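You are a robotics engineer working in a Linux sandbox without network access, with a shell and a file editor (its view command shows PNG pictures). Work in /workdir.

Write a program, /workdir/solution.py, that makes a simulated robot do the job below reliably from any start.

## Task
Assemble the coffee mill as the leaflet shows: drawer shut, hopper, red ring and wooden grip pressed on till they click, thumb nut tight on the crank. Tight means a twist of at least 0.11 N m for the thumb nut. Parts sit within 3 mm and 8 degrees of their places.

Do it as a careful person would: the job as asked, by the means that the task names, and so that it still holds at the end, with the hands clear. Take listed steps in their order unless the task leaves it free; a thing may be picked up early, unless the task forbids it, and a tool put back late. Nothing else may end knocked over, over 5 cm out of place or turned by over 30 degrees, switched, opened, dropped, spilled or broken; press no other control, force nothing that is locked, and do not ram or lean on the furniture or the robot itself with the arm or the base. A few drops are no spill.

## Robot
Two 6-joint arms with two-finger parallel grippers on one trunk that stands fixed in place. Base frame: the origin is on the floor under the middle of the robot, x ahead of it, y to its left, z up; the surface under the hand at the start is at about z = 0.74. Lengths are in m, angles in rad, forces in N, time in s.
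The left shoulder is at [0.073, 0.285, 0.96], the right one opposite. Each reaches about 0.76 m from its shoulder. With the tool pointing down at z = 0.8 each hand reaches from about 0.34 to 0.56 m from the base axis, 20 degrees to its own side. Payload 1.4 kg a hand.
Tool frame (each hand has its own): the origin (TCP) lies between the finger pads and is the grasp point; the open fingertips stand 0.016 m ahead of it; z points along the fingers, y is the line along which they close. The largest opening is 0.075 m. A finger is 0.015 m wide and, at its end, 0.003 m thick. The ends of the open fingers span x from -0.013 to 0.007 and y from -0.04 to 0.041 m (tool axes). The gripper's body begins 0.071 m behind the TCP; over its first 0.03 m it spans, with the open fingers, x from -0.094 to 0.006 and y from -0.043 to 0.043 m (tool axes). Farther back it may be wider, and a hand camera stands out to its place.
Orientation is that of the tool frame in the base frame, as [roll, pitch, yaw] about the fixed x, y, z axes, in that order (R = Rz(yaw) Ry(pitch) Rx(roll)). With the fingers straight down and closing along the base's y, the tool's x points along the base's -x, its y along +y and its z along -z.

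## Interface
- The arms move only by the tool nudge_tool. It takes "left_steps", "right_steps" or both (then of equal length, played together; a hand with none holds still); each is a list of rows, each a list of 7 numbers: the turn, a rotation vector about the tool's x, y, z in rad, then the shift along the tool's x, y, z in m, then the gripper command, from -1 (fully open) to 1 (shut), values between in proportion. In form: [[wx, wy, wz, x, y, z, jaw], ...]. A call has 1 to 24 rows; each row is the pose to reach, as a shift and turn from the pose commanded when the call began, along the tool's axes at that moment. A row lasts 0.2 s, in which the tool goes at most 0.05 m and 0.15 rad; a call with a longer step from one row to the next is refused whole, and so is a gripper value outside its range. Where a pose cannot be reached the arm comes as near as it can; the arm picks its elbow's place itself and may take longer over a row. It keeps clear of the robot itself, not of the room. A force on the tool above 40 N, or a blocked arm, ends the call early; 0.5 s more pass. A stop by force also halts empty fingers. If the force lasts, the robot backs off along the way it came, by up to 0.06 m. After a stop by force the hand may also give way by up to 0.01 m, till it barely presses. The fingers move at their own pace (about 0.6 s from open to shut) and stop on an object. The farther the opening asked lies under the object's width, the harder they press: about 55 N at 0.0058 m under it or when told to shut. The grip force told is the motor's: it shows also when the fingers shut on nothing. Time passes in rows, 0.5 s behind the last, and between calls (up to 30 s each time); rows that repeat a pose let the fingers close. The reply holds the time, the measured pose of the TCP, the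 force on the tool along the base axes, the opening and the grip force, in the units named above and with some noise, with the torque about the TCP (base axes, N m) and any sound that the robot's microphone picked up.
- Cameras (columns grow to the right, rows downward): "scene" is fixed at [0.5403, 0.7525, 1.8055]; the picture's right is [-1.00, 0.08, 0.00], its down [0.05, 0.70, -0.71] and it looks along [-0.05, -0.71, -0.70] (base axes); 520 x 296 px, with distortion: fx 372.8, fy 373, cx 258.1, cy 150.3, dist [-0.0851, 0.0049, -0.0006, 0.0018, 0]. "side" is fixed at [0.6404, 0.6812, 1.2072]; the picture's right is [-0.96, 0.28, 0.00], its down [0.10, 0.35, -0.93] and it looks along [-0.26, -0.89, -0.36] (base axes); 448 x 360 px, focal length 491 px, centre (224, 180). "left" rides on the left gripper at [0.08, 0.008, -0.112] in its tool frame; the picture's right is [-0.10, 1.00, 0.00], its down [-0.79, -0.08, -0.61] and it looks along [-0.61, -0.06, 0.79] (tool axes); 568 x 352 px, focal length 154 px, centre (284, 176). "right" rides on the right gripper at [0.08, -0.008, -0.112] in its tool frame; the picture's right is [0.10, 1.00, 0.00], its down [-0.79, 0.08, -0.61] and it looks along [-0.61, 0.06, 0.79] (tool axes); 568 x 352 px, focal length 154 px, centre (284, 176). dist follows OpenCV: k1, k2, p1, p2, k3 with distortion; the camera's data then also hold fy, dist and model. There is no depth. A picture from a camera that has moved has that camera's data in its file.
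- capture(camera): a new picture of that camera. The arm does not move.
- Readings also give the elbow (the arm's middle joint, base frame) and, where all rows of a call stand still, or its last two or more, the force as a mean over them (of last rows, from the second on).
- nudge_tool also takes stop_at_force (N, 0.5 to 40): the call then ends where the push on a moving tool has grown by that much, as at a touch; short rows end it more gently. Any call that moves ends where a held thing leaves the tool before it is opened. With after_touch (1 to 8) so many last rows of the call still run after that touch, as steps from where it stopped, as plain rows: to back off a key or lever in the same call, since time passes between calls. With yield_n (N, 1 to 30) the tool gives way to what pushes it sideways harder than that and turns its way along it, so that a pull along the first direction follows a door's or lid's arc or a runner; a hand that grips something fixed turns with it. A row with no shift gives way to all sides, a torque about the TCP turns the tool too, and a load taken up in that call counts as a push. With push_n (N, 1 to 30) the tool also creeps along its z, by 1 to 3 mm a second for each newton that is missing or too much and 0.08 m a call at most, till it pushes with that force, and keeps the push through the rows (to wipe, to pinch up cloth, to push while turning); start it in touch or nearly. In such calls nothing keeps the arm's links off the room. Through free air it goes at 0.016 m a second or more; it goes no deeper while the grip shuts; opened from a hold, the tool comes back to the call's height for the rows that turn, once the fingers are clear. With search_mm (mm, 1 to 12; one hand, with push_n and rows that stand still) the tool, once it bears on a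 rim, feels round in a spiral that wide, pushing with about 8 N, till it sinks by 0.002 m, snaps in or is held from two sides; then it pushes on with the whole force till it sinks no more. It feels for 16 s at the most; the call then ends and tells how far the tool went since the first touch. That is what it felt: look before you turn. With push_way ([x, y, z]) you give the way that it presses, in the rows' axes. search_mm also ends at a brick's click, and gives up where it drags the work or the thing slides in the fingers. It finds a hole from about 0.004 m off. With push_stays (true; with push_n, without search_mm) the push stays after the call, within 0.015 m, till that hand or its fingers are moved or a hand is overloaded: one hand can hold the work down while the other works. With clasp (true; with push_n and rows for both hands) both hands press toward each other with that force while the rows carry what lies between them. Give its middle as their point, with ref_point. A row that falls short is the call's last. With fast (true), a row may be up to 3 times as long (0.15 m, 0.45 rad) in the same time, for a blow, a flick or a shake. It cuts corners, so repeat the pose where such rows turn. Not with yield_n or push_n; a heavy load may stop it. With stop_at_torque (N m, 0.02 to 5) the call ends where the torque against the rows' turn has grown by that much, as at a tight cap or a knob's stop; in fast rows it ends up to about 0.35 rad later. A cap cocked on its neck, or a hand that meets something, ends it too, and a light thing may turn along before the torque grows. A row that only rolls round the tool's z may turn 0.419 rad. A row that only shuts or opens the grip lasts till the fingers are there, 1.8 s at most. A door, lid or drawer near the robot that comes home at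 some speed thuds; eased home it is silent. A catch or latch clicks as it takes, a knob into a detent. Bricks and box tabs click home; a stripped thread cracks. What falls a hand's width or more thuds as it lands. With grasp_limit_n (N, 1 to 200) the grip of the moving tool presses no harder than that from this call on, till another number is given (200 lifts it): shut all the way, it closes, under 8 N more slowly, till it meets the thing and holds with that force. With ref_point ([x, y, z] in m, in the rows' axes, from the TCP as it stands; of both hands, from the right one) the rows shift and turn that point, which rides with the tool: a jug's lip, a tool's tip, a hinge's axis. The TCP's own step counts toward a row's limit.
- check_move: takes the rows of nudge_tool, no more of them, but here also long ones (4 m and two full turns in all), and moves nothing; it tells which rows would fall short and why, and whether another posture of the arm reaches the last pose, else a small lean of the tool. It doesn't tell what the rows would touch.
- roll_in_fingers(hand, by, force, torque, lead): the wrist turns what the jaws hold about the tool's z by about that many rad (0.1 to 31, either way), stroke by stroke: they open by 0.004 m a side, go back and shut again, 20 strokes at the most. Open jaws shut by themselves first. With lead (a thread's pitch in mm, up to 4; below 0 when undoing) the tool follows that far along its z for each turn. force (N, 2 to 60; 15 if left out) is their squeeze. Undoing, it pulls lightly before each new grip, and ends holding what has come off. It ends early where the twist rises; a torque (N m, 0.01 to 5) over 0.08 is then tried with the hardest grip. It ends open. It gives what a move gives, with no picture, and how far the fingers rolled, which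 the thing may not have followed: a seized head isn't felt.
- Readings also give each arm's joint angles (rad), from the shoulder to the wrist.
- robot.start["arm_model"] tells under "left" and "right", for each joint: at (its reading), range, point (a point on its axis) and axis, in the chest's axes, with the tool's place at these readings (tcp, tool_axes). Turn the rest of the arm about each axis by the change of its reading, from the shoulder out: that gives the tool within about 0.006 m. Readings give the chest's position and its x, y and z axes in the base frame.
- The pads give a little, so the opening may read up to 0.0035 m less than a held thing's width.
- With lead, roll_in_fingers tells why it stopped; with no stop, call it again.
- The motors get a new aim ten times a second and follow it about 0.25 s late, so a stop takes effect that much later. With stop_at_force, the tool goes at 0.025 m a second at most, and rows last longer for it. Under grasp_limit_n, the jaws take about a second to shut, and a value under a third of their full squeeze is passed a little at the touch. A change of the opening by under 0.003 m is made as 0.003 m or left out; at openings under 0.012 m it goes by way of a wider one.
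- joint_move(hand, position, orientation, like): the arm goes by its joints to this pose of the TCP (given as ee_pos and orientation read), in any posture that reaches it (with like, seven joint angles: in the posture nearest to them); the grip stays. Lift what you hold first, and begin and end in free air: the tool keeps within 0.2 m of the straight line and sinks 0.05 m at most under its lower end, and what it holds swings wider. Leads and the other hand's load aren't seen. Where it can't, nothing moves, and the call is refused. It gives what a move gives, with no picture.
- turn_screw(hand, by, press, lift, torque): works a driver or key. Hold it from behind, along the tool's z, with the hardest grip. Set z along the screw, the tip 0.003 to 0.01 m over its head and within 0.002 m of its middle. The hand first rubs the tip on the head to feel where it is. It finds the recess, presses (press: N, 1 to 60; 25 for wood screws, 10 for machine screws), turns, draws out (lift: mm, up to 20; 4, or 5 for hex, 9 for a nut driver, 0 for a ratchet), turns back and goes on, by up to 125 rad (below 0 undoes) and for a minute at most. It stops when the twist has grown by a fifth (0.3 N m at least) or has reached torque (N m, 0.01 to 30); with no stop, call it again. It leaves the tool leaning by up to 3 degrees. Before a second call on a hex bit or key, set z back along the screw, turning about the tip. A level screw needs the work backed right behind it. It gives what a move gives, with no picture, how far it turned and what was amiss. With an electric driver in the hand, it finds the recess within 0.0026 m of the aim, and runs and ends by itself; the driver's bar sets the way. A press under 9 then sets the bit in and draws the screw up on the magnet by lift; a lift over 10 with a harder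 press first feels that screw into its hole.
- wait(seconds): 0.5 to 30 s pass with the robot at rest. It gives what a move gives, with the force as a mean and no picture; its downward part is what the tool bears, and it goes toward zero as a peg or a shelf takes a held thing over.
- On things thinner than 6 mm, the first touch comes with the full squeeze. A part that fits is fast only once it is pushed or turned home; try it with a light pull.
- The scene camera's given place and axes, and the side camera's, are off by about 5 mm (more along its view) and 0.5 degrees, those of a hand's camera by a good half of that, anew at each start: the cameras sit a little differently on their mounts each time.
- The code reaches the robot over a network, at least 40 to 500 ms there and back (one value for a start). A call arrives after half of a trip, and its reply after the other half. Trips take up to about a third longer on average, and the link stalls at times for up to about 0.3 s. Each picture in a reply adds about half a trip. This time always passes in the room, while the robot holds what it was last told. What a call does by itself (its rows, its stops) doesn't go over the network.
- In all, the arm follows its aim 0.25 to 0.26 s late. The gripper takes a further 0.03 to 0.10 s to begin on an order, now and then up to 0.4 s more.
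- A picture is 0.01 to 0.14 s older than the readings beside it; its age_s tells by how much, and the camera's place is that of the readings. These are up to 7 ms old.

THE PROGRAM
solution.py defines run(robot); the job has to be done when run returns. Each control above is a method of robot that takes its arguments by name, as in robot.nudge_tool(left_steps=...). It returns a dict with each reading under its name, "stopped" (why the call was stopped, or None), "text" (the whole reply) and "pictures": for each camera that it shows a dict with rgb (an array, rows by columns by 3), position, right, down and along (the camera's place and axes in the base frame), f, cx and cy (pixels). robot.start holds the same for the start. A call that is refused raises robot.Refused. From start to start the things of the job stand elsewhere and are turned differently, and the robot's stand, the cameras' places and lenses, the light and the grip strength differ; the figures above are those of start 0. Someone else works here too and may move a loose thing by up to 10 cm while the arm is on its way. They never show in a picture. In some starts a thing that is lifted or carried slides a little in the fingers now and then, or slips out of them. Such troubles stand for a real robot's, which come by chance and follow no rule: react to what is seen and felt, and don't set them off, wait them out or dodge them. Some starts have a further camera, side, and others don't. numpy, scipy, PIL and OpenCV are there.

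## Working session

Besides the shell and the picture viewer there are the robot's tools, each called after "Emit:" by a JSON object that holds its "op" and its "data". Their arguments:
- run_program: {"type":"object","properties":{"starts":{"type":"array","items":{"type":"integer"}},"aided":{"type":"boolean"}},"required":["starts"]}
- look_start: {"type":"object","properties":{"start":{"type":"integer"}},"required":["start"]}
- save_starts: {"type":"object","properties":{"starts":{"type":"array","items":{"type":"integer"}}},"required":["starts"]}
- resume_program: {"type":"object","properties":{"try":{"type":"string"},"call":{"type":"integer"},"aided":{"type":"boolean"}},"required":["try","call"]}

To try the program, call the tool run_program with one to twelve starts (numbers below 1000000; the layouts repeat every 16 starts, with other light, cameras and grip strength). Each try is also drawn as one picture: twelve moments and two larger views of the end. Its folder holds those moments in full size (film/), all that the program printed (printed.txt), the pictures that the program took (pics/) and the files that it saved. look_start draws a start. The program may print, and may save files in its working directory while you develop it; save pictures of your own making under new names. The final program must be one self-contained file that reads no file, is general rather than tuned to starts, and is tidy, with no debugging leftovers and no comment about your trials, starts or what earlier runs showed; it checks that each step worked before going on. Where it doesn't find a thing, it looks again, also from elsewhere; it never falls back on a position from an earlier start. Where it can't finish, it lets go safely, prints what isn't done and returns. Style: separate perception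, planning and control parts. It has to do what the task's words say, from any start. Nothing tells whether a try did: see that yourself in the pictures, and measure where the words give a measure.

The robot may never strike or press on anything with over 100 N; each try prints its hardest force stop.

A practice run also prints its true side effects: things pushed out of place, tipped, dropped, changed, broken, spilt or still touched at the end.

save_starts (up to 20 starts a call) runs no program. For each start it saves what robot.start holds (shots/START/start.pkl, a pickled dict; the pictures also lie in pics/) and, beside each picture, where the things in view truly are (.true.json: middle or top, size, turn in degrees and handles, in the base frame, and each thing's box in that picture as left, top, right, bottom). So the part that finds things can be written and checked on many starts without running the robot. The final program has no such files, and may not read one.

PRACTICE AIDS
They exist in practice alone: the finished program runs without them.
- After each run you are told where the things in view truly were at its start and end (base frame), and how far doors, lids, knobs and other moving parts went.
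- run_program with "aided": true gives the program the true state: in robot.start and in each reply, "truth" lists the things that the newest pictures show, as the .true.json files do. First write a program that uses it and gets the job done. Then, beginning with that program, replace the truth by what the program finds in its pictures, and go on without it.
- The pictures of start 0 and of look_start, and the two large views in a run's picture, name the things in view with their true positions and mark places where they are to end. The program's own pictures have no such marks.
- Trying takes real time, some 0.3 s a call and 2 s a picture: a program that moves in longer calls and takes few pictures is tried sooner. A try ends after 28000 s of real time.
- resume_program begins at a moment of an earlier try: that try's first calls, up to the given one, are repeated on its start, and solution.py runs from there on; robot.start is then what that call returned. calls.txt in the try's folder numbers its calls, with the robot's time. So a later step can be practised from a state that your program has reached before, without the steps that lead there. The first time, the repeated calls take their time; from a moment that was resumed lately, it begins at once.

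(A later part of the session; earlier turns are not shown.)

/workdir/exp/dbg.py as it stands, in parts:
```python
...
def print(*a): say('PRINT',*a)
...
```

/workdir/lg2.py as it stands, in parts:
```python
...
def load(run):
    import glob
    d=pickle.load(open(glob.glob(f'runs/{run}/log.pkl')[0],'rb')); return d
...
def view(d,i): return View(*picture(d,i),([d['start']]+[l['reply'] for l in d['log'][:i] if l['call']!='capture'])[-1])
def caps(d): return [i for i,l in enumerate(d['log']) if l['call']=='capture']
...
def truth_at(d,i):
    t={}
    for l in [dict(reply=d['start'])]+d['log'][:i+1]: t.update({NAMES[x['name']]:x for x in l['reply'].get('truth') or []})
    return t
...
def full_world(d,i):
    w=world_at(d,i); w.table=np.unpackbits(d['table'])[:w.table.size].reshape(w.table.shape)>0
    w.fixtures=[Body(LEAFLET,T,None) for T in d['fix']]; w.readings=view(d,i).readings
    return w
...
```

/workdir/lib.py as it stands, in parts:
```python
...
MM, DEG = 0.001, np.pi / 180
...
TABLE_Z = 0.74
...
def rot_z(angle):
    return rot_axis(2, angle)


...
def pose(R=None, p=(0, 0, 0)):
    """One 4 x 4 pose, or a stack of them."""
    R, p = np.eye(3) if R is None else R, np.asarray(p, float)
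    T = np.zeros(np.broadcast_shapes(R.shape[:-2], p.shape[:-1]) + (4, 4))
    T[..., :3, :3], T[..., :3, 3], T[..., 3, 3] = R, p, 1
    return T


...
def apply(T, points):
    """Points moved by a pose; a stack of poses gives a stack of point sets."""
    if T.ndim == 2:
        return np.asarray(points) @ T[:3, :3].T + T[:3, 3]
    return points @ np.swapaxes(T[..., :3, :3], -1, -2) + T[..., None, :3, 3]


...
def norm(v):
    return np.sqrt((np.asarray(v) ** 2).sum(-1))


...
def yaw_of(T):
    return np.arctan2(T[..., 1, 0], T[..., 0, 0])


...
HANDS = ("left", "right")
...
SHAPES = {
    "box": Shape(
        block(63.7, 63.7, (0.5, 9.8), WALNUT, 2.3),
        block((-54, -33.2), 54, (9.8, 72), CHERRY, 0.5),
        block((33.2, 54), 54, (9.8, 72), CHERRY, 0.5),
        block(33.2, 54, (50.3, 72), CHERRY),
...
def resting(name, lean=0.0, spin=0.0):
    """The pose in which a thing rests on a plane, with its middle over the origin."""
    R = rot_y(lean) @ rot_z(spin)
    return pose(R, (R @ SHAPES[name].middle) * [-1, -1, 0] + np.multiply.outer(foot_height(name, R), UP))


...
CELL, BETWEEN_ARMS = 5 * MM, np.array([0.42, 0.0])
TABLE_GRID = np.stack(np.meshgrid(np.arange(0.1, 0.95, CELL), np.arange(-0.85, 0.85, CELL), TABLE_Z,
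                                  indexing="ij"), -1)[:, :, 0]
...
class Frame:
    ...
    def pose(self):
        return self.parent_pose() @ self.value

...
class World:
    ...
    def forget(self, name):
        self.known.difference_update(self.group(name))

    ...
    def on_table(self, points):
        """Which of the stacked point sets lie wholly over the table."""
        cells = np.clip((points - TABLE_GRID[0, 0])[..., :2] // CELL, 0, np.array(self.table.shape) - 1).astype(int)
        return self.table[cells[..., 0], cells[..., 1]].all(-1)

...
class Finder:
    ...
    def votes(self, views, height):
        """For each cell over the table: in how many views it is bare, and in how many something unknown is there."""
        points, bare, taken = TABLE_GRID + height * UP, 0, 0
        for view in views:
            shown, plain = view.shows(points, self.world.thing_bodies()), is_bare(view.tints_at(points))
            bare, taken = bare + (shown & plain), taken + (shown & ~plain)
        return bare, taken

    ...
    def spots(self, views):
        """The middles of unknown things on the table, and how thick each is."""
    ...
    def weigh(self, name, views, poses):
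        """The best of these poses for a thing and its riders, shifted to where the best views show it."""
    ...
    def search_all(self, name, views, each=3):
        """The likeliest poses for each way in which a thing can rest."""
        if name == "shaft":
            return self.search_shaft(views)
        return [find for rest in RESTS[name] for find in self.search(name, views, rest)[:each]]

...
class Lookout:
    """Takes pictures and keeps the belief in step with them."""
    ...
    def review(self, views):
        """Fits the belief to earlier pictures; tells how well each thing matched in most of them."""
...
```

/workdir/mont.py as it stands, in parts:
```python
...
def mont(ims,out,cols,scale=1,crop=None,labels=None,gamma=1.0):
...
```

View /workdir/runs/054_start81/film.png

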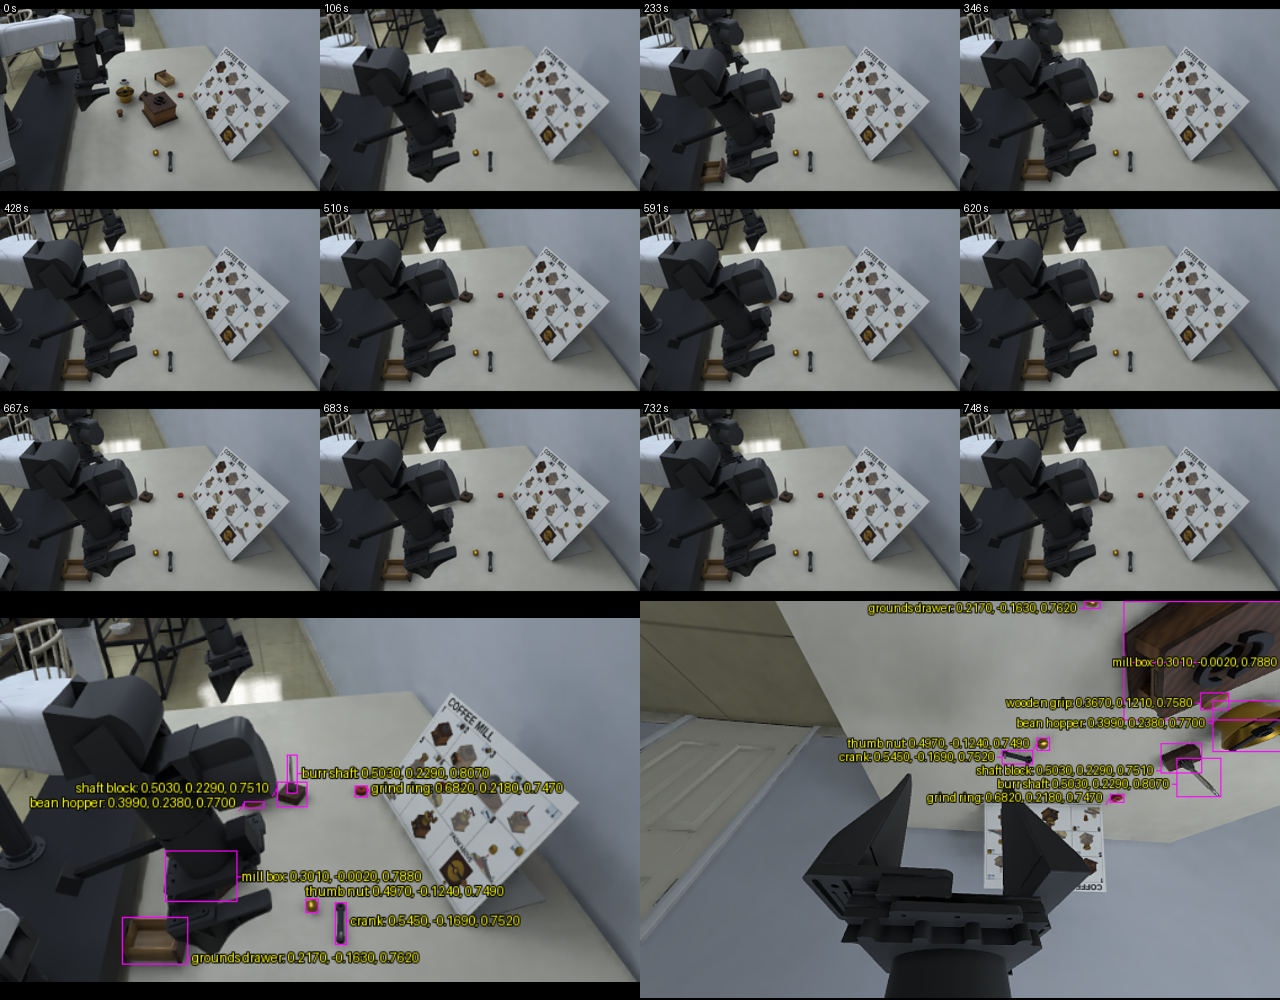

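```bash
cd /workdir && cat > t47.py <<'EOF'
import glob,re,collections
C=collections.Counter()
for f in sorted(glob.glob('runs/0[2-5]*/out.txt')):
    run=f.split('/')[1]
    if run[:3]<'024' : continue
    L=open(f).read().split('\n'); phase=None; name=None; forced=False
    for l in L:
        if 'PICK' in l: name=l.split()[2]; phase='lift'; forced=False
        elif 'lifted w' in l: phase='carry'
        elif '  aligned' in l: phase='over seat'
        elif 'inserted left' in l: phase='inserted'
        elif 'FORCED' in l: forced=True
        if 'PRINT Setback' in l and ('left the tool' in l or 'slipped out' in l) and not forced: C[phase,name]+=1
P=collections.Counter()
for (p,n),c in C.items(): P[p]+=c
print(P); print(sorted(C.items()))
print(len(glob.glob('runs/0[2-5]*/out.txt')))
EOF
python t47.py; sed -n 1,258p src/d_finding.py
```

```text
Counter({'carry': 27, 'lift': 16, 'inserted': 2})
[(('carry', 'box'), 5), (('carry', 'burr'), 5), (('carry', 'crank'), 5), (('carry', 'drawer'), 3), (('carry', 'hopper'), 4), (('carry', 'nut'), 4), (('carry', 'ring'), 1), (('inserted', 'burr'), 1), (('inserted', 'nut'), 1), (('lift', 'box'), 3), (('lift', 'burr'), 3), (('lift', 'crank'), 2), (('lift', 'drawer'), 5), (('lift', 'hopper'), 3)]
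131

# ======================================================================================
# Perception: finding things by their colours
# ======================================================================================

Find = namedtuple("Find", "score pose")
SEARCH_YAWS = {"box": range(0, 90, 10), "drawer": range(0, 360, 15), "hopper": range(0, 180, 15),
               "stand": range(0, 90, 15), "crank": range(0, 360, 12), "burr": range(0, 180, 15)}
PATCH_STEPS, DRAWING = np.arange(-30, 31) / 14, np.s_[12:-12, 12:-12]
QUARTER_TURNS = pose(rot_z(np.arange(4) * np.pi / 2))


def disc(radius):
    return cv2.getStructuringElement(cv2.MORPH_ELLIPSE, (2 * radius + 1,) * 2)


def correlate(image, pattern):
    return cv2.matchTemplate(image.astype(np.float32), pattern.astype(np.float32), cv2.TM_CCORR)


class Patch:
    """The piece of a view round one spot, to be compared with drawings of a thing."""

    def __init__(self, view, centre, radius, others):
        self.eye, self.centre = view.pose[:3, 3], centre
        axes = limb_pose(self.eye, centre)[:3, :2]
        self.points = centre + radius * np.stack(np.meshgrid(PATCH_STEPS, PATCH_STEPS), -1) @ axes.T
        cell = norm(np.diff(view.project(self.points[30, 30:32]), axis=0))[0] + 1e-6
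        self.blur = np.hypot(0.7, min(0.7 / cell, 3))
        self.free = view.shows(self.points, others)
        self.worth = self.free[20:41, 20:41].mean() ** 2 * min(cell, 1.5)
        self.seen = colour_code(cv2.GaussianBlur(view.tints_at(self.points), (0, 0), 0.7)) * self.free[..., None]

    def compare(self, bodies):
        """How much of the colours these bodies explain (1: all, 0: as much as bare table), and after what shift."""
        rays = unit(self.points[DRAWING] - self.eye)
        material = cast(bodies, self.eye, rays.reshape(-1, 3))[1].reshape(rays.shape[:2])
        drawn = colour_code(cv2.GaussianBlur(TINT[material], (0, 0), self.blur))
        near = cv2.dilate((material != TABLE).astype(np.uint8), disc(4))
        power = (drawn ** 2).sum(-1)
        gain = 2 * correlate(self.seen, drawn) - correlate((self.seen ** 2).sum(-1), near)
        scores = gain / (0.85 * correlate(self.free, power) + 0.15 * power.sum() + 1e-6)
        row, column = np.unravel_index(scores.argmax(), scores.shape)
        ray = self.points[row + 18, column + 18] - self.eye
        return scores.max(), self.eye + ray * (self.centre[2] - self.eye[2]) / min(ray[2], -1e-3) - self.centre


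class Streaks:
    """The lines in some views that no known thing accounts for. The shiny shaft has no colour to go by, but is one."""

    # Marks along and beside the shaft (mm), and how much a line there speaks for it.
    ALONG, BESIDE, WEIGHT = np.transpose([
        *((z, 0, 1) for z in (4, 50, 64, 78, 92, 106, 119)), (-12, 0, -1), (134, 0, -1),
        *((z, y, weight) for z, weight in ((27, 0.7), (96, -0.7)) for y in (-10, 10))])

    def __init__(self, views, things):
        self.grains = {}
        for view in views:
            pixels = np.stack(np.meshgrid(*(np.arange(1, size, 3) for size in view.size)), -1)
            free = cast(things + view.robot, view.pose[:3, 3], view.rays(pixels.reshape(-1, 2)))[2] < 0
            free = cv2.erode(cv2.resize(free.reshape(pixels.shape[:2]).astype(np.float32), tuple(view.size)), disc(4))
            self.grains[view] = np.dstack([view.grain * free[..., None], free])

    def at(self, view, points):
        """Grain and weight at these points; nearer views count for more."""
        seen = cv2.remap(self.grains[view], view.project(points).astype(np.float32), None, cv2.INTER_LINEAR)
        return seen * np.minimum(view.focal[0] / norm(points - view.pose[:3, 3]) / 450, 1)[..., None] ** 2

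    def strength(self, points):
        seen = [self.at(view, points) for view in self.grains]
        return sum(norm(s[..., :2]) for s in seen) / (sum(s[..., 2] for s in seen) + 0.5)

    def scores(self, poses):
        """How well the shaft shows as a line in each of these poses (1: plainly). One view counts for little."""
        axis, counts = apply(poses, np.outer(self.ALONG * MM, UP)), []
        for view in self.grains:
            beside = unit(np.cross(poses[:, :3, 2], axis[:, 0] - view.pose[:3, 3]))
            seen = self.at(view, axis + self.BESIDE[:, None] * MM * beside[:, None])
            x, y = unit(np.diff(view.project(axis[:, :2]), axis=1)).transpose(2, 0, 1)
            along = np.maximum(seen[..., 0] * (x * x - y * y) + seen[..., 1] * 2 * x * y, 0)
            counts.append([along @ self.WEIGHT, seen[..., 2] @ self.WEIGHT.clip(0)])
        counts = np.array(counts)
        shown, possible = counts.sum(0) - 0.7 * np.take_along_axis(counts, counts[:, :1].argmax(0)[None], 0)[0]
        return 1.7 * shown / (possible + 2)


class Finder:
    """Finds the table, the leaflet and things whose place isn't known."""

    def __init__(self, world):
        self.world = world

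    def votes(self, views, height):
        """For each cell over the table: in how many views it is bare, and in how many something unknown is there."""
        points, bare, taken = TABLE_GRID + height * UP, 0, 0
        for view in views:
            shown, plain = view.shows(points, self.world.thing_bodies()), is_bare(view.tints_at(points))
            bare, taken = bare + (shown & plain), taken + (shown & ~plain)
        return bare, taken

    def map_table(self, views):
        bare, taken = self.votes(views, 0)
        _, labels = cv2.connectedComponents(cv2.morphologyEx((bare > taken).astype(np.uint8), cv2.MORPH_OPEN, disc(3)))
        top = np.pad(labels == np.bincount(labels[labels > 0], minlength=2).argmax(), 40).astype(np.uint8)
        self.world.table = cv2.erode(cv2.dilate(top, disc(30)), disc(33))[40:-40, 40:-40] > 0

    def trim_table(self, views):
        """A wall may have the table's colour: cuts the map along every long, straight edge beyond all things."""
        world = self.world
        shown = np.array([view.shows(TABLE_GRID, world.thing_bodies()) for view in views])
        strange = sum(norm(colour_code(view.tints_at(TABLE_GRID))).clip(0, 0.5) * part
                      for view, part in zip(views, shown))
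        slopes = np.stack(np.gradient(cv2.GaussianBlur(strange / shown.sum(0).clip(1), (0, 0), 1)), -1)
        cells = cv2.erode(shown.any(0).astype(np.uint8), disc(4)) > 0
        places = np.array([BETWEEN_ARMS, *(world.pose(name)[:2, 3] for name in world.known)])
        edges = []
        for way in rot_z(np.arange(360) * DEG)[:, :2, 0]:
            start = (places @ way).max() + 5 * CELL
            beyond = np.round((TABLE_GRID[cells, :2] @ way - start) / CELL).astype(int)
            lengths = np.bincount(beyond.clip(0), (slopes[cells] @ way / 0.015 - 1).clip(0, 1) * (beyond > 0) * CELL)
            sharp = lengths - (np.roll(lengths, 4) + np.roll(lengths, -4)) / 2
            edges.append((sharp.max(), way, start + sharp.argmax() * CELL))
        for length, way, distance in edges:
            if length >= max(0.4, *(other for other, other_way, _ in edges if way @ other_way > 0.8)):
                world.table &= TABLE_GRID[..., :2] @ way < distance - 15 * MM

    def find_leaflet(self, views):
        """Looks for the place at which its pictures are dark and the gaps between them light."""
        rows = [np.array(row) for row in LEAFLET_PICTURES]
        marks = np.vstack(rows + [(row[1:] + row[:-1]) / 2 + [0, 12] for row in rows])
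        signs = np.where(np.arange(len(marks)) < sum(map(len, rows)), 1, -1.5)
        marks = np.c_[marks, np.zeros(len(marks))] * MM @ LEAFLET_SLOPE.T

        def best_of(direction, distance, turn):
            places = pose(rot_z(direction)) @ pose(rot_z(turn - np.pi / 2),
                                                   np.outer(distance, [1, 0, 0]) + TABLE_Z * UP)
            scores = np.zeros(len(places))
            for some in batches(np.arange(len(places)), 20000):
                for view in views:
                    tints = view.tints_at(apply(places[some], marks))
                    scores[some] += np.clip(2.5 * (0.9 - tints[..., 2]), 0, 1) @ signs
            k = scores.argmax()
            return scores[k], places[k], (direction[k], distance[k], turn[k])

        found = best_of(*grid(np.arange(-1.3, 1.3, 0.025), np.arange(0.5, 1, 0.02), np.arange(-0.6, 0.61, 0.1)))[2]
        fine = np.linspace(-1, 1, 11)
        score, place, _ = best_of(*grid(*(at + span * fine for at, span in zip(found, (0.03, 0.03, 0.12)))))
        self.world.fixtures = [Body(LEAFLET, place, None)] if score > 3 * len(views) else []

    def spots(self, views):
        """The middles of unknown things on the table, and how thick each is."""
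        bare, taken = self.votes(views, 8 * MM)
        thickness = cv2.distanceTransform((taken > 1.5 * bare).astype(np.uint8), cv2.DIST_L2, 5)
        thickness = cv2.GaussianBlur(thickness, (0, 0), 1.5)
        in_reach = np.min([norm(TABLE_GRID[..., :2] - ARM_BASE[hand][:2]) for hand in HANDS], axis=0) < 0.82
        peaks = (thickness >= cv2.dilate(thickness, disc(4))) & (thickness > 0.3) & self.world.table & in_reach
        return TABLE_GRID[peaks], thickness[peaks] * CELL

    def weigh(self, name, views, poses):
        """The best of these poses for a thing and its riders, shifted to where the best views show it."""
        world, shape = self.world, SHAPES[name]
        group = world.group(name)
        riders = [(SHAPES[other], inv(world.pose(name)) @ world.pose(other)) for other in group]
        centre = apply(poses, shape.middle[None]).mean((0, 1))
        patches = [Patch(view, centre, shape.radius, world.thing_bodies(group)) for view in views]
        patches = sorted([p for p in patches if p.worth > 0.03], key=lambda p: -p.worth)[:4]
        if not patches:
            return Find(np.nan, poses[0])
        worth = np.array([p.worth for p in patches])
        results = [[p.compare([(s, T @ on) for s, on in riders]) for p in patches] for T in poses]
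        scores = np.array([[max(score, -0.5) for score, _ in row] for row in results]) @ worth / worth.sum()
        best = scores.argmax()
        return Find(scores[best], shift(np.median([way for _, way in results[best]], axis=0)) @ poses[best])

    def search(self, name, views, rest):
        """The likeliest poses of a thing that rests on the table in this way, the best first."""
        shape = SHAPES[name]
        yaws = np.array(range(0, 360, 15) if np.sin(rest.lean) > 0.1 else SEARCH_YAWS.get(name, [0])) * DEG
        rests = resting(name, rest.lean, rest.spins)

        def best_at(spot, yaws, rests):
            return self.weigh(name, views, np.vstack([pose(rot_z(yaws), [*spot[:2], TABLE_Z]) @ T for T in rests]))

        def ranked(finds):
            return sorted([find for find in finds if find.score > 0], key=lambda find: -find.score)

        rough = ranked(best_at(spot, yaws[::2], rests[:1]) for spot, thickness in zip(*self.spots(views))
                       if 0.25 * shape.half[:2].min() < thickness + 2 * MM < 1.3 * shape.radius)
        return ranked(best_at(apply(find.pose, shape.middle), yaws, rests) for find in rough[:3])

    def search_shaft(self, views):
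        """The likeliest poses of the dropped shaft: back in its stand, lying, or leaning with either end."""
        shape, things, random = SHAPES["shaft"], self.world.thing_bodies(), np.random.default_rng(0)
        streaks, in_stand = Streaks(views, things), self.world.pose("stand") @ SHAFT_IN_STAND

        def poses(x, y, yaw, lean):
            R = rot_z(yaw) @ rot_y(lean)
            return pose(R, np.c_[np.c_[x, y] - 75 * MM * R[:, :2, 2], TABLE_Z + foot_height("shaft", R)])

        finds = [Find(streaks.scores(in_stand[None])[0] + 0.15, in_stand)]
        for lean, leans in ((RESTS["shaft"][1].lean, False), (60 * DEG, True), (80 * DEG, True), (109 * DEG, True)):
            strength = (streaks.strength(TABLE_GRID + apply(resting("shaft", lean), 75 * MM * UP) * UP)
                        * self.world.table)
            cell, yaw = grid(strength.argsort(None)[-250:], np.arange(0, 360, 4) * DEG)
            guesses = np.c_[TABLE_GRID.reshape(-1, 3)[cell.astype(int), :2], yaw, np.full(len(yaw), lean)]
            guesses = guesses[streaks.scores(poses(*guesses.T)).argsort()[-600:]]
            for scatter in np.outer([1, 0.8, 0.5, 0.3, 0], [6 * MM, 6 * MM, 3 * DEG, 3 * DEG * leans]):
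                tried = poses(*guesses.T)
                gap = gaps([(shape, tried)], things, 30 * MM)
                scores = streaks.scores(tried) - 30 * np.maximum(-gap, gap * leans)
                guesses = (np.repeat(guesses[scores.argsort()[-15:]], 40, axis=0)
                           + scatter * random.normal(size=(600, 4)))
            finds.append(Find(scores.max(), tried[scores.argmax()]))
        return finds

    def search_all(self, name, views, each=3):
        """The likeliest poses for each way in which a thing can rest."""
        if name == "shaft":
            return self.search_shaft(views)
        return [find for rest in RESTS[name] for find in self.search(name, views, rest)[:each]]

    def outline_scores(self, name, views, poses):
        """For each of these poses of a thing: how much of its outline is seen, less what is missed."""
        world, group = self.world, self.world.group(name)
        others, scores = world.thing_bodies(group), np.zeros(len(poses))
        for (k, T), view in itertools.product(enumerate(poses), views):
            bodies = [Body(SHAPES[part], T @ inv(world.pose(name)) @ world.pose(part), None) for part in group]
            line = outline(view, bodies + others + view.robot, range(len(group)))
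            if len(line.pixels):
                offset, clarity = find_edges(view, line, np.full(len(line.pixels), 2.5))
                scores[k] += (clarity / (1 + (offset / 2) ** 2) - 0.25).sum()
        return scores

    def best_turn(self, name, views, turns, margin=0.0, droop=0.0):
        """The turn about its axis in which a thing's outline is best seen. `margin` favours the first."""
        poses = self.world.pose(name) @ pose(rot_z(turns) @ rot_y(droop))
        scores = self.outline_scores(name, views, poses)
        scores = (2 * scores + np.roll(scores, 1) + np.roll(scores, -1)) / 4
        return poses[scores.argmax() if scores.max() > scores[0] + margin else 0]

    def darkness(self, views):
        """For each side of the box: over 0 if it shows the dark opening, under 0 if plain wood, 0 if it isn't seen."""
        sides = self.world.pose("box") @ QUARTER_TURNS
        marks = np.array([(-15, -54.5, 42), (0, -54.5, 42), (15, -54.5, 42), (-44, -54.5, 36), (44, -54.5, 36)]) * MM
        points, darkness = apply(sides, marks), np.zeros(4)
        for view in views:
            eye = view.pose[:3, 3]
            depth = cast(self.world.thing_bodies() + view.robot, eye, unit(points - eye).reshape(-1, 3))[0]
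            shown = view.covers(view.project(points)) & (depth.reshape(4, -1) > norm(points - eye))
            faced = shown.all(1) & ((sides[:, :3, 1] * unit(points[:, 1] - eye)).sum(1) > 0.2)
            light = np.log(view.tints_at(points)[..., 0] + 0.05)
            darkness += faced * (light[:, 3:].min(1) - light[:, :3].mean(1) - 0.3)
        return darkness


# ======================================================================================
# Perception: looking
# ======================================================================================
```

```bash
cd /workdir && cat > t48.py <<'EOF'
from lg2 import *
np.set_printoptions(precision=3,suppress=True)
d=load('054_start81')
for lo,hi in ((172,187),(172,213),(102,143),(143,155)):
    idx=[i for i in caps(d) if lo<=i<hi]
    w=full_world(d,idx[-1]); w.forget('drawer'); views=[view(d,i) for i in idx]
    L=Lookout(None,w); L.review(views); F=L.finder
    t=truth_at(d,idx[-1])['drawer']; c=np.array(t['centre'])
    sp,th=F.spots(views); k=norm(sp[:,:2]-c[:2])<.12
    print(lo,hi,[v.camera[0] for v in views],'true',c,t['yaw'],'spots',sp[k][:,:2],th[k],'limits',0.25*SHAPES['drawer'].half[:2].min(),1.3*SHAPES['drawer'].radius)
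    T=pose(rot_z(t['yaw']*DEG),[*c[:2],TABLE_Z])@resting('drawer')
    print('  at truth',F.weigh('drawer',views,T[None]).score,'on table',w.on_table(c[None,None]), [(round(f.score,2),round(yaw_of(f.pose)/DEG),apply(f.pose,SHAPES['drawer'].middle)[:2]) for f in F.search_all('drawer',views)])
    if hi==213:
        bare,taken=F.votes(views,8*MM)
        im=np.dstack([w.table*80,np.clip(bare*25,0,255),np.clip(taken*40,0,255)]).astype(np.uint8)
        p=((c-TABLE_GRID[0,0])[:2]/CELL).astype(int); cv2.circle(im,(int(p[1]),int(p[0])),2,(255,255,255),-1)
        cv2.imwrite('v/a.png',cv2.resize(im[::-1,::-1],None,fx=3,fy=3,interpolation=0))
        print(TABLE_GRID[0,0],TABLE_GRID[-1,-1],CELL)
EOF
python t48.py; sed -n 175,425p src/e_planning.py
```

```text
172 187 ['s', 's', 'l', 'r', 'l', 'r', 's', 's'] true [ 0.217 -0.163  0.762] 82.0 spots [[ 0.18  -0.155]] [0.045] limits 0.009575 0.09377770920605678
  at truth 0.1312521215549857 on table [ True] [(np.float64(0.36), -120, array([0.405, 0.255])), (np.float64(0.28), 0, array([ 0.233, -0.172]))]
172 213 ['s', 's', 'l', 'r', 'l', 'r', 's', 's', 'l', 's', 'l', 'l', 'l', 's', 'r', 's', 'r', 'r', 'r', 's', 's', 's', 'l', 'r'] true [ 0.217 -0.163  0.762] 82.0 spots [[ 0.175 -0.155]] [0.045] limits 0.009575 0.09377770920605678
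  at truth 0.06317406004341314 on table [ True] [(np.float64(0.27), 0, array([ 0.234, -0.172]))]
[ 0.1  -0.85  0.74] [0.945 0.845 0.74 ] 0.005
102 143 ['s', 's', 'l', 'r', 'l', 'r', 's', 's', 'l', 's', 'l', 'l', 'l', 's', 'r', 's', 'r', 'r', 'r', 's', 's', 's', 'l', 'r'] true [ 0.187 -0.168  0.762] 88.0 spots [] [] limits 0.009575 0.09377770920605678
  at truth 0.27346268152728787 on table [ True] []
143 155 ['s', 's', 'l', 'r', 'l', 'r', 's', 's'] true [ 0.187 -0.168  0.762] 88.0 spots [[ 0.18  -0.165]] [0.048] limits 0.009575 0.09377770920605678
  at truth 0.3554623552446017 on table [ True] [(np.float64(0.35), 90, array([ 0.186, -0.174]))]
            miss = (np.abs((world.pose(name) @ grasps.tool - world.tool(holder)) * [1, 1, 1, 50]).sum((1, 2))
                    + 0.3 * grasps.cost)
            return {hand: np.where((miss == miss.min()) & (hand == holder), 0, np.inf)[None] for hand in HANDS}
        tools = (world.pose(name) @ grasps.approach)[None]
        return {hand: self.crowding_costs(name, hand, tools, LIFT, self.reach_costs(name, hand, tools, LIFT, 0.3))
                + self.ways_barred[name, hand] for hand in HANDS}

    def way_in(self, name, grasp):
        """The direction from which the open hand comes to a grasp: from above if the part allows, else from behind."""
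        place = self.world.pose(name)
        above = raised(place @ grasp.approach, np.linspace(0, LIFT, 11))
        is_free = gaps(hand_shapes(above, grasp.opening), [(SHAPES[name], place)], 3 * MM).min() > MM
        return UP if is_free else -above[0, :3, 2]

    def discourage(self, name, grasp):
        """Makes a grasp that has failed, and its neighbours, dearer."""
        grasps = self.grasps[name]
        grasps.cost[np.abs((grasps.approach - grasp.approach) * [1, 1, 1, 30]).max((1, 2)) < 0.15] += 1

    def best_of(self, name, goals, costs):
        """The cheapest transfer from tables of costs by hand, goal and grasp."""
        hand = min(costs, key=lambda h: costs[h].min())
        goal, grasp = np.unravel_index(costs[hand].argmin(), costs[hand].shape)
        return Transfer(costs[hand].min(), hand, Grasp(*(a[grasp] for a in self.grasps[name])), goals[goal])

    def transfer(self, name, goals, goal_costs):
        """The best way to take the part straight to one of the goals."""
        pick = self.pick_costs(name)
        return self.best_of(name, goals, {hand: pick[hand] + goal_costs[hand] for hand in HANDS})

    def free_spots(self, name, rest, keep_clear):
        """Places on the table with room for the part in this resting pose, and their costs."""
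        world, shape = self.world, SHAPES[name]
        x, y, yaw = grid(np.arange(0.24, 0.56, 0.03), np.arange(-0.54, 0.55, 0.03), ALL_ROUND[::2] * DEG)
        spots = pose(rot_z(yaw), np.c_[x, y, np.full(len(x), TABLE_Z)])[self.random.permutation(len(x))[:1200]]
        margin = (80 if lean_of(rest) > 0.1 else 30) * MM
        spots = spots[world.on_table(apply(spots @ rest, shape.corners + margin * unit(shape.corners - shape.middle)))]
        gap = gaps([(shape, spots @ rest)], [*world.thing_bodies([name]), *keep_clear], 60 * MM)
        spots, gap = spots[gap > 30 * MM][:160], gap[gap > 30 * MM][:160]
        if not len(spots):
            raise NoWay("no free spot for the " + name)
        return spots, 20 * (60 * MM - gap) + 1.5 * norm(spots[:, :3, 3] - world.pose(name)[:3, 3])

    def by_way_of(self, name, drops, rests, extra, onward):
        """The best transfer to one of the `drops`; its cost includes taking the part on from where it then rests."""
        pick, some = self.pick_costs(name), np.arange(len(drops))
        for closely in (False, True):
            leave, take = {}, {}
            for hand, (costs, places) in itertools.product(HANDS, ((leave, drops), (take, rests))):
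                tools = self.holding(name, places[some])
                costs[hand] = (self.reach_costs(name, hand, tools, LIFT, 0.5)
                               + (pick if costs is leave else onward)[hand])
                if closely:
                    costs[hand] = self.crowding_costs(name, hand, tools, LIFT, costs[hand])
            later = np.min([take[hand].min(1) for hand in HANDS], axis=0)
            later = np.minimum(later, DEAD_END + 10 * norm(rests[some, :2, 3] - BETWEEN_ARMS)) + extra[some]
            totals = {hand: leave[hand] + later[:, None] for hand in HANDS}
            if not closely:
                some = np.min([cost.min(1) for cost in totals.values()], axis=0).argsort()[:12]
        return self.best_of(name, drops[some], totals)

    def stopover(self, name, goal_costs=None, keep_clear=()):
        """The best way to a free spot of the table. A toppled part is set on its edge, from where it tips back."""
        place, plans = self.world.pose(name), []
        rest, spin = RESTS[name][1] if name == "shaft" else nearest_rest(name, lean_of(place)), spin_of(place)
        tipped = nearest_rest(name, rest.tipping).lean
        onward = {hand: goal_costs[hand].min(0) if goal_costs and not tipped else 0 for hand in HANDS}
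        if name != "shaft":
            spots, extra = self.free_spots(name, resting(name), keep_clear)
            spins = self.random.choice(ALL_ROUND, len(spots)) * DEG if rest.lean == np.pi else spin
            drops = spots @ resting(name, rest.tipping, spins)
            plans.append(self.by_way_of(name, drops, spots @ resting(name, tipped, spins), extra, onward))
            onward = {hand: 5 + self.reach_costs(name, hand, self.holding(name, drops[:60]), LIFT, 0.5).min(0)
                      for hand in HANDS if rest.lean}
        if onward:
            lying = resting(name, rest.lean, spin)
            spots, extra = self.free_spots(name, lying, keep_clear)
            plans.append(self.by_way_of(name, spots @ lying, spots @ lying, extra + len(plans), onward))
        return min(plans, key=lambda plan: plan.cost)

    def rake(self, name):
        """The hand, and two tool poses, for moving a thing with shut fingers from where it can't be gripped."""
        world, shape, place, random, plans = self.world, SHAPES[name], self.world.pose(name), self.random, []
        middle, top = apply(place, shape.middle), apply(place, shape.corners)[:, 2].max() - TABLE_Z
        ways = rot_z(np.arange(0, 360, 10) * DEG)[..., 0]
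        draws = shift(RAKE_WAY * np.linspace(0, 1, 8)[:, None, None] * ways)
        room = gaps([(shape, T @ place) for T in draws[2:]], world.thing_bodies([name]), 20 * MM).clip(-10 * MM)
        reach = np.min([norm((middle + RAKE_WAY * ways - ARM_BASE[hand])[:, :2]) for hand in HANDS], axis=0)
        way_costs = np.where(world.on_table(middle + 2 * RAKE_WAY * ways[:, None]),
                             100 * ((reach - 0.38) ** 2 - room), np.inf)
        heading, tilt, roll = grid(ALL_ROUND * DEG, np.arange(0, 67, 11) * DEG, np.arange(-90, 91, 45) * DEG)
        axes = tool_axes(heading, tilt) @ rot_z(roll)

        def touches(tools):
            return gaps(hand_shapes(tools, 0.0), [(shape, place)], MM) < MM

        for hand in HANDS:
            in_reach = joint_room(world.joints_for(hand, pose(axes, middle) @ BACK_OFF)) > LEAST_ROOM
            count = 40000 * in_reach.any()
            R, way = random.choice(axes[in_reach], count), random.integers(len(ways), size=count)
            behind, height = random.uniform([-shape.radius, 0.25 * top], [shape.radius + 0.025, top], (count, 2)).T
            start = pose(R, np.c_[middle[:2] - behind[:, None] * ways[way, :2], TABLE_Z + 3 * MM + height]
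                         - 16 * MM * R[..., 2])
            some = np.flatnonzero(joint_room(world.joints_for(hand, start)) > LEAST_ROOM)
            some = some[~(touches(start[some]) | touches(raised(start[some], LIFT / 2)))]
            some = some[touches(shift(6 * MM * ways[way[some]] - 2 * MM * UP) @ start[some])]
            tools, way = draws[:, way[some]] @ start[some], way[some]
            cost = way_costs[way] + height[some] / top + 0.5 * R[some, 2, 2] - touches(raised(tools[1], 4 * MM))
            best = cost.argsort()[:1000]
            if len(best):
                tools = tools[:, best]
                cost = cost[best] + self.ease(hand, [*tools, *raised(tools[[0, -1]], LIFT)], 0.0, [name], (), RAKE_GAPS)
                plans.append((cost.min(), hand, *tools[[0, -1], cost.argmin()]))
        if not any(np.isfinite(plan[0]) for plan in plans):
            raise NoWay("the %s is out of reach" % name)
        return min(plans, key=lambda plan: plan[0])[1:]

    def site(self):
        """Where to stand the box so that both hands reach it from above, and what lies in the way there."""
        world = self.world
        x, y, yaw = grid([0.3, 0.32, 0.34, 0.36], np.arange(-3, 4) * 0.025, ALL_ROUND * DEG)
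        sites = pose(rot_z(yaw), np.c_[x, y, np.full(len(x), TABLE_Z)])
        sites = sites[world.on_table(apply(sites, SHAPES["box"].corners)) & ((sites @ DRAWER_MOUTH)[:, 0, 3] > 0.26)]
        reach = np.sort([norm(sites[:, :2, 3] - ARM_BASE[hand][:2]) for hand in HANDS], axis=0)
        in_way = {name: gaps([(room, sites) for room in rooms_against(name)],
                             [(SHAPES[name], world.pose(name))], MM) <= 0
                  for name in SHAPES if name in world.known - {"box"}}
        extra = (60 * np.maximum(reach[0] - 0.38, 0) + 15 * np.maximum(reach[1] - 0.385, 0)
                 + sum(np.where(blocks, 1 if name in GRIPS else np.inf, 0) for name, blocks in in_way.items()))
        pick, tools = self.pick_costs("box"), self.holding("box", sites)
        costs = {hand: pick[hand] + self.reach_costs("box", hand, tools, LIFT, 0) + extra[:, None] for hand in HANDS}
        best = np.min(list(costs.values()), axis=(0, 2)).argsort()[:30]
        drawer = np.min(list(self.fitting_costs("drawer", sites[best] @ DRAWER_MOUTH, LIFT, GRIPS).values()),
                        axis=(0, 2))
        plan = self.best_of("box", sites[best], {hand: costs[hand][best] + drawer[:, None] for hand in HANDS})
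        index = np.abs(sites - plan.goal).sum((1, 2)).argmin()
        return plan, [name for name in in_way if in_way[name][index]]

    def path(self, hand, goal, load=None):
        """Joint waypoints to the goal that keep well clear of everything."""
        start, opening = self.world.links[hand].q, self.world.opening[hand]
        ends = np.array([start, goal])
        tips = forward(hand, ends)
        end_gaps = self.clearance(hand, ends, opening, load=load)
        nodes = [start, goal]
        for q, T in zip(ends, tips):
            inward = -rot_z(bearing(hand, T[:3, 3]))[:, 0]
            nodes += [within_limits(inverse(hand, shift(up * UP + back * inward) @ T), 0.12)
                      for up, back in ((.03, 0), (.06, 0), (.1, 0), (.15, 0), (.22, 0),
                                       (.03, .07), (.1, .1), (.22, .1))]
            nodes += [np.r_[q[0], REST[1:]], np.r_[q[0], REST[1:] - [0.1, 0.2, 0, 0, 0]]]
        nodes = np.array(nodes)
        places = forward(hand, nodes)[:, :3, 3]
        lengths = norm(places[:, None] - places) + 0.1 * norm(nodes[:, None] - nodes) + 0.01

        def is_free(i, j, margin):
            q = joint_line(hand, nodes[i], nodes[j], 15 * MM)
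            ways = norm(forward(hand, q)[:, None, :3, 3] - tips[:, :3, 3])
            needed = np.minimum((end_gaps - 0.3 * np.abs(end_gaps) - MM + 0.25 * ways).min(1), margin)
            return (self.clearance(hand, q, opening, load=load) >= needed).all()

        for margin in (0.95 * TRAVEL_GAP, 0.5 * TRAVEL_GAP):
            edges, checked = lengths.copy(), {}
            while True:
                came_from = dijkstra(edges, indices=1, return_predecessors=True)[1]
                if came_from[0] < 0:
                    break
                route = [0]
                while route[-1] != 1:
                    route.append(came_from[route[-1]])
                for i, j in zip(route, route[1:]):
                    if (i, j) not in checked:
                        checked[i, j] = is_free(i, j, margin)
                    if not checked[i, j]:
                        edges[i, j] = edges[j, i] = 0
                        break
                else:
                    return nodes[route[1:]]
        raise NoWay("no free path for the %s arm" % hand)

    def viewpoint(self, hand, target, names, slope, across=None, keep_clear=()):
        """Joints from which the hand's camera sees `target` from about `slope` above, crosswise to `across`."""
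        world = self.world
        toward = bearing(hand, target)
        azimuth, rise, distance, aside, tilt = grid(toward + np.arange(-80, 81, 20) * DEG,
                                                    slope + np.arange(-1, 3) * 0.2,
                                                    [.15, .18, .22, .27, .34, .45], np.arange(-40, 41, 20) * DEG,
                                                    np.arange(10, 75, 12) * DEG)
        sight = tool_axes(azimuth, np.pi / 2 - rise)[..., 2]
        R, eye = tool_axes(azimuth + aside, tilt), target - distance[:, None] * sight
        tools = pose(R, eye - R @ world.mounts[hand][:3, 3])
        q = world.joints_for(hand, tools)
        x, y, z = (sight[:, None] @ R @ world.mounts[hand][:3, :3])[:, 0].T
        cost = distance * (6 + 4 * z) + 1.5 * np.abs(rise - slope) + 0.1 * norm(q - REST)
        if across is not None:
            cost += 1.5 * np.cos(azimuth - across) ** 2
        usable = np.flatnonzero((joint_room(q) > 0.15) & (np.abs(x) < 1.1 * z) & (y > -0.7 * z) & (y < 0.5 * z))
        usable = usable[cost[usable].argsort()]
        marks = target + 14 * MM * np.r_[np.eye(3), -np.eye(3)[:2]]
        others = world.thing_bodies(names) + world.arm_bodies(OTHER[hand])[2:]
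        for batch in batches(usable, 60):
            for k in batch[self.clearance(hand, q[batch], FULL_OPENING, keep_clear=keep_clear) >= TRAVEL_GAP]:
                depth = cast(others + hand_shapes(tools[k], FULL_OPENING)[:3], eye[k], unit(marks - eye[k]))[0]
                if (depth > norm(marks - eye[k])).all():
                    return q[k]
        raise NoWay("no viewpoint for the %s camera" % hand)

    def ease(self, hand, tools, opening, touching, keep_clear=(), least_and_ample=(HOLD_GAP, 12 * MM)):
        """For stacks of tool poses that the hand goes through in turn: the cost of their tightness."""
        q, (least, ample) = self.world.joints_for(hand, np.array(tools)), least_and_ample
        room = joint_room(q).min(0)
        gap = np.where(room > LEAST_ROOM, np.inf, 0)
        for row in q:
            if (free := gap > least).any():
                gap[free] = np.minimum(gap[free], self.clearance(hand, row[free], opening, touching, None, True,
                                                                 keep_clear))
        return np.where(gap > least, 10 * np.maximum(0.16 - room, 0) + 100 * np.maximum(ample - gap, 0), np.inf)

    def backstop(self, hand, centre):
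        """The tool pose at which the flat, shut fingers lie across the circle that the crank's pin runs on, or None."""
        direction, tilt = grid(-SIDE[hand] * np.arange(0, 121, 15) * DEG, np.arange(62, 79, 4) * DEG)
        R = tool_axes(direction + np.pi - SIDE[hand] * 20 * DEG, tilt) @ rot_z(SIDE[hand] * np.pi / 2)
        tools = pose(R, centre + CRANK_LENGTH * MM * rot_z(direction)[..., 0]) @ shift([0, 0, 4 * MM])
        cost = (self.ease(hand, [tools, raised(tools, LIFT), tools @ BACK_OFF], NEARLY_SHUT, ["nut", "crank"])
                - 0.5 * tilt)
        return tools[cost.argmin()] if np.isfinite(cost.min()) else None

    def pinch(self, hand, middle, opening, keep_clear):
        """The tool pose at which the flat fingers close on the crank's end from above and from below."""
        inward = np.arctan2(*(self.world.pose("crank")[:3, 3] - middle)[1::-1])
        aside, tilt, roll = np.multiply(grid(np.arange(-75, 76, 15), np.arange(62, 81, 3), [-90, 90]), DEG)
        tools = pose(tool_axes(inward + aside, tilt) @ rot_z(roll), middle) @ shift([4 * MM, 0, -MM])
        cost = self.ease(hand, [tools, tools @ BACK_OFF], opening, ["grip", "crank"], keep_clear)
        if np.isinf(cost.min()):
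            raise NoWay("the crank's end is out of reach")
        return tools[(cost + 10 * (tilt - 76 * DEG) ** 2 + 0.3 * aside ** 2).argmin()]

    def reaches_over(self, hand, point):
        return joint_room(self.world.joints_for(hand, pose(tool_axes(bearing(hand, point), 0.0), point))) > LEAST_ROOM

    def poke(self, box, point):
        """The hand, and its axes, that best pushes along the box's y at this point with the flat of its fingers."""
        heading, tilt = grid(yaw_of(box) + np.array([0, np.pi]), np.arange(-24, 37, 6) * DEG)
        R = tool_axes(heading, tilt)
        tools = [pose(R, point + box[:3, :3] @ way) for way in ((0, -HOLD_GAP, 0), (0, -0.065, 0), (0, -0.065, 0.05))]
        costs = {hand: self.ease(hand, tools, 0.0, ["drawer"]) + tilt ** 2
                 + 0.2 * norm(self.world.joints_for(hand, tools[2]) - self.world.links[hand].q) for hand in HANDS}
        hand = min(HANDS, key=lambda h: costs[h].min())
        if np.isinf(costs[hand].min()):
            raise NoWay("the drawer's knob is out of reach")
        return hand, R[costs[hand].argmin()]
```

View /workdir/v/a.png

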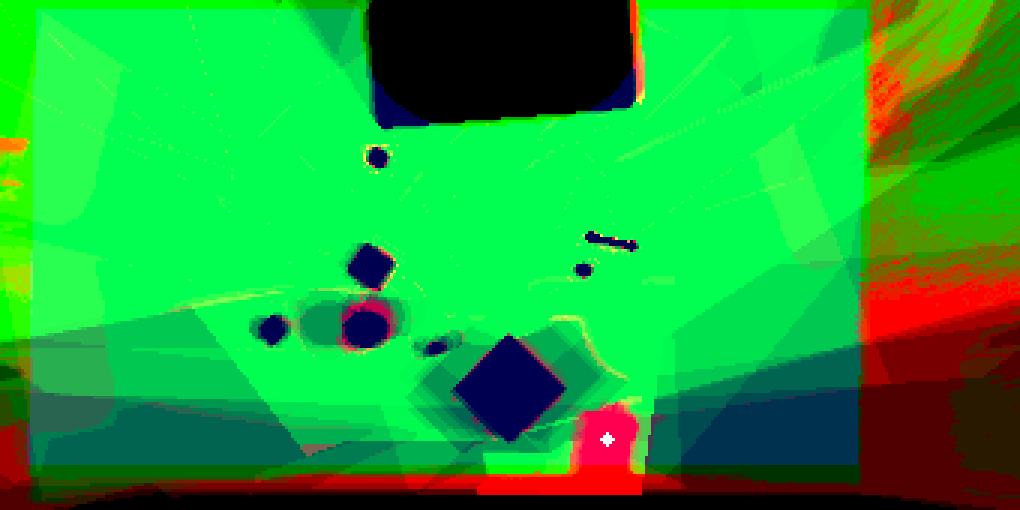

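```bash
cd /workdir && cat > t49.py <<'EOF'
from lg2 import *
d=load('054_start81')
idx=[i for i in caps(d) if 172<=i<187]+[i for i in caps(d) if 160<=i<170]
ims=[];lab=[]
for i in idx:
    v=view(d,i)
    if v.camera in HANDS or len(ims)<1:
        ims.append(cv2.resize(np.clip(v.image[...,::-1],0,255).astype(np.uint8),(426,264))); lab.append('%d %s'%(i+1,v.camera))
mont(ims[:9],'v/a.png',3,labels=lab[:9])
EOF
python t49.py; sed -n '/^class View/,/^def /p' src/c_tracking.py | head -90
```

```text
class View:
    """One picture with its lens; `pose` is the best estimate of where the camera was."""

    def __init__(self, camera, picture, readings):
        self.camera, self.readings = camera, readings
        self.image = picture["rgb"].astype(np.float32)
        self.size = np.array(self.image.shape[1::-1])
        self.focal = np.array([picture["f"], picture.get("fy", picture["f"])])
        self.centre = np.array([picture["cx"], picture["cy"]]) - 0.5
        self.lens = picture.get("dist")
        self.pose = stated_pose(picture)
        self.robot = []
        self.image *= WHITE / self.table_colour()

    def table_colour(self):
        pixels = np.c_[tuple(grid(np.arange(0, self.size[0], 6), np.arange(0, self.size[1], 6)))]
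        working = (np.abs(self.on_plane(pixels, TABLE_Z)[:, :2] - [0.47, 0]) < [0.22, 0.45]).all(1)
        colours = self.image[tuple((pixels[working] if working.sum() > 150 else pixels).T[::-1])]
        return np.median(colours[colours.sum(1) >= 0.7 * np.percentile(colours.sum(1), 85)], axis=0) + 1

    def tints(self):
        """The colours as parts of the colour that the table has nearby."""
        table = is_bare(self.image / WHITE)[..., None].astype(np.float32)
        sums = cv2.GaussianBlur(np.dstack([self.image * table, table]), (0, 0), 20)
        return self.image / ((sums[..., :3] + 0.01 * WHITE) / (sums[..., 3:] + 0.01))

    def grain(self):
        """How thin lines run at each pixel: cosine and sine of twice their angle, the smaller the fainter they are."""
        grey = self.image.mean(-1)
        behind = cv2.medianBlur(grey.clip(0, 255).astype(np.uint8), 21).astype(np.float32)
        dy, dx = np.gradient(cv2.GaussianBlur((grey - behind) / WHITE, (0, 0), 0.6))
        sums = cv2.GaussianBlur(np.dstack([dy * dy - dx * dx, -2 * dx * dy, dx * dx + dy * dy]), (0, 0), 1.2)
        return sums[..., :2] / (sums[..., 2:] + 0.03 ** 2)

    def tints_at(self, points):
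        return cv2.remap(self.tints, self.project(points).astype(np.float32), None, cv2.INTER_LINEAR,
                         borderValue=(1, 1, 1))

    def shows(self, points, things):
        """Which of the points lie in the picture where neither the robot nor one of these things is."""
        free = self.covers(self.project(points))
        free[free] = cast(things + self.robot, self.pose[:3, 3], unit(points[free] - self.pose[:3, 3]))[2] < 0
        return free

    def on_plane(self, pixels, height):
        """Where the rays through these pixels come down to that height; far away if they don't."""
        rays, eye = self.rays(pixels), self.pose[:3, 3]
        return eye + rays * ((height - eye[2]) / np.minimum(rays[:, 2:], -0.01))

    def bend(self, xy):
        """The lens's distortion of points on the unit plane."""
        k1, k2, p1, p2, k3 = self.lens
        x, y = xy[..., 0], xy[..., 1]
        rr = np.minimum(x * x + y * y, 1.5 * ((self.size / 2 / self.focal) ** 2).sum())
        skew = np.stack([2 * p1 * x * y + p2 * (rr + 2 * x * x), p1 * (rr + 2 * y * y) + 2 * p2 * x * y], -1)
        return xy * (rr * (k1 + rr * (k2 + rr * k3)))[..., None] + np.clip(skew, -0.05, 0.05)

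    def local(self, points):
        return (points - self.pose[:3, 3]) @ self.pose[:3, :3]

    def project(self, points):
        q = self.local(points)
        xy = np.where(q[..., 2:] > 0.015, q[..., :2] / np.maximum(q[..., 2:], 0.015), 50.0)
        if self.lens is not None:
            xy = xy + self.bend(xy)
        return xy * self.focal + self.centre

    def rays(self, pixels):
        xy = seen = (pixels - self.centre) / self.focal
        for _ in range(0 if self.lens is None else 5):
            xy = seen - self.bend(xy)
        return unit(np.c_[xy, np.ones(len(xy))] @ self.pose[:3, :3].T)

    def covers(self, pixels, border=3):
        return ((pixels >= border) & (pixels <= self.size - 1 - border)).all(-1)

    def slopes(self, line):
        """How far each outline point moves along its normal (px) with a twist of the scene."""
        q, n = self.local(line.points), line.normals * self.focal
        g = (np.c_[n, -(n * q[:, :2]).sum(1) / q[:, 2]] / q[:, 2:]) @ self.pose[:3, :3].T
        return np.c_[g, np.cross(line.points, g)]


def outline(view, bodies, wanted):
```

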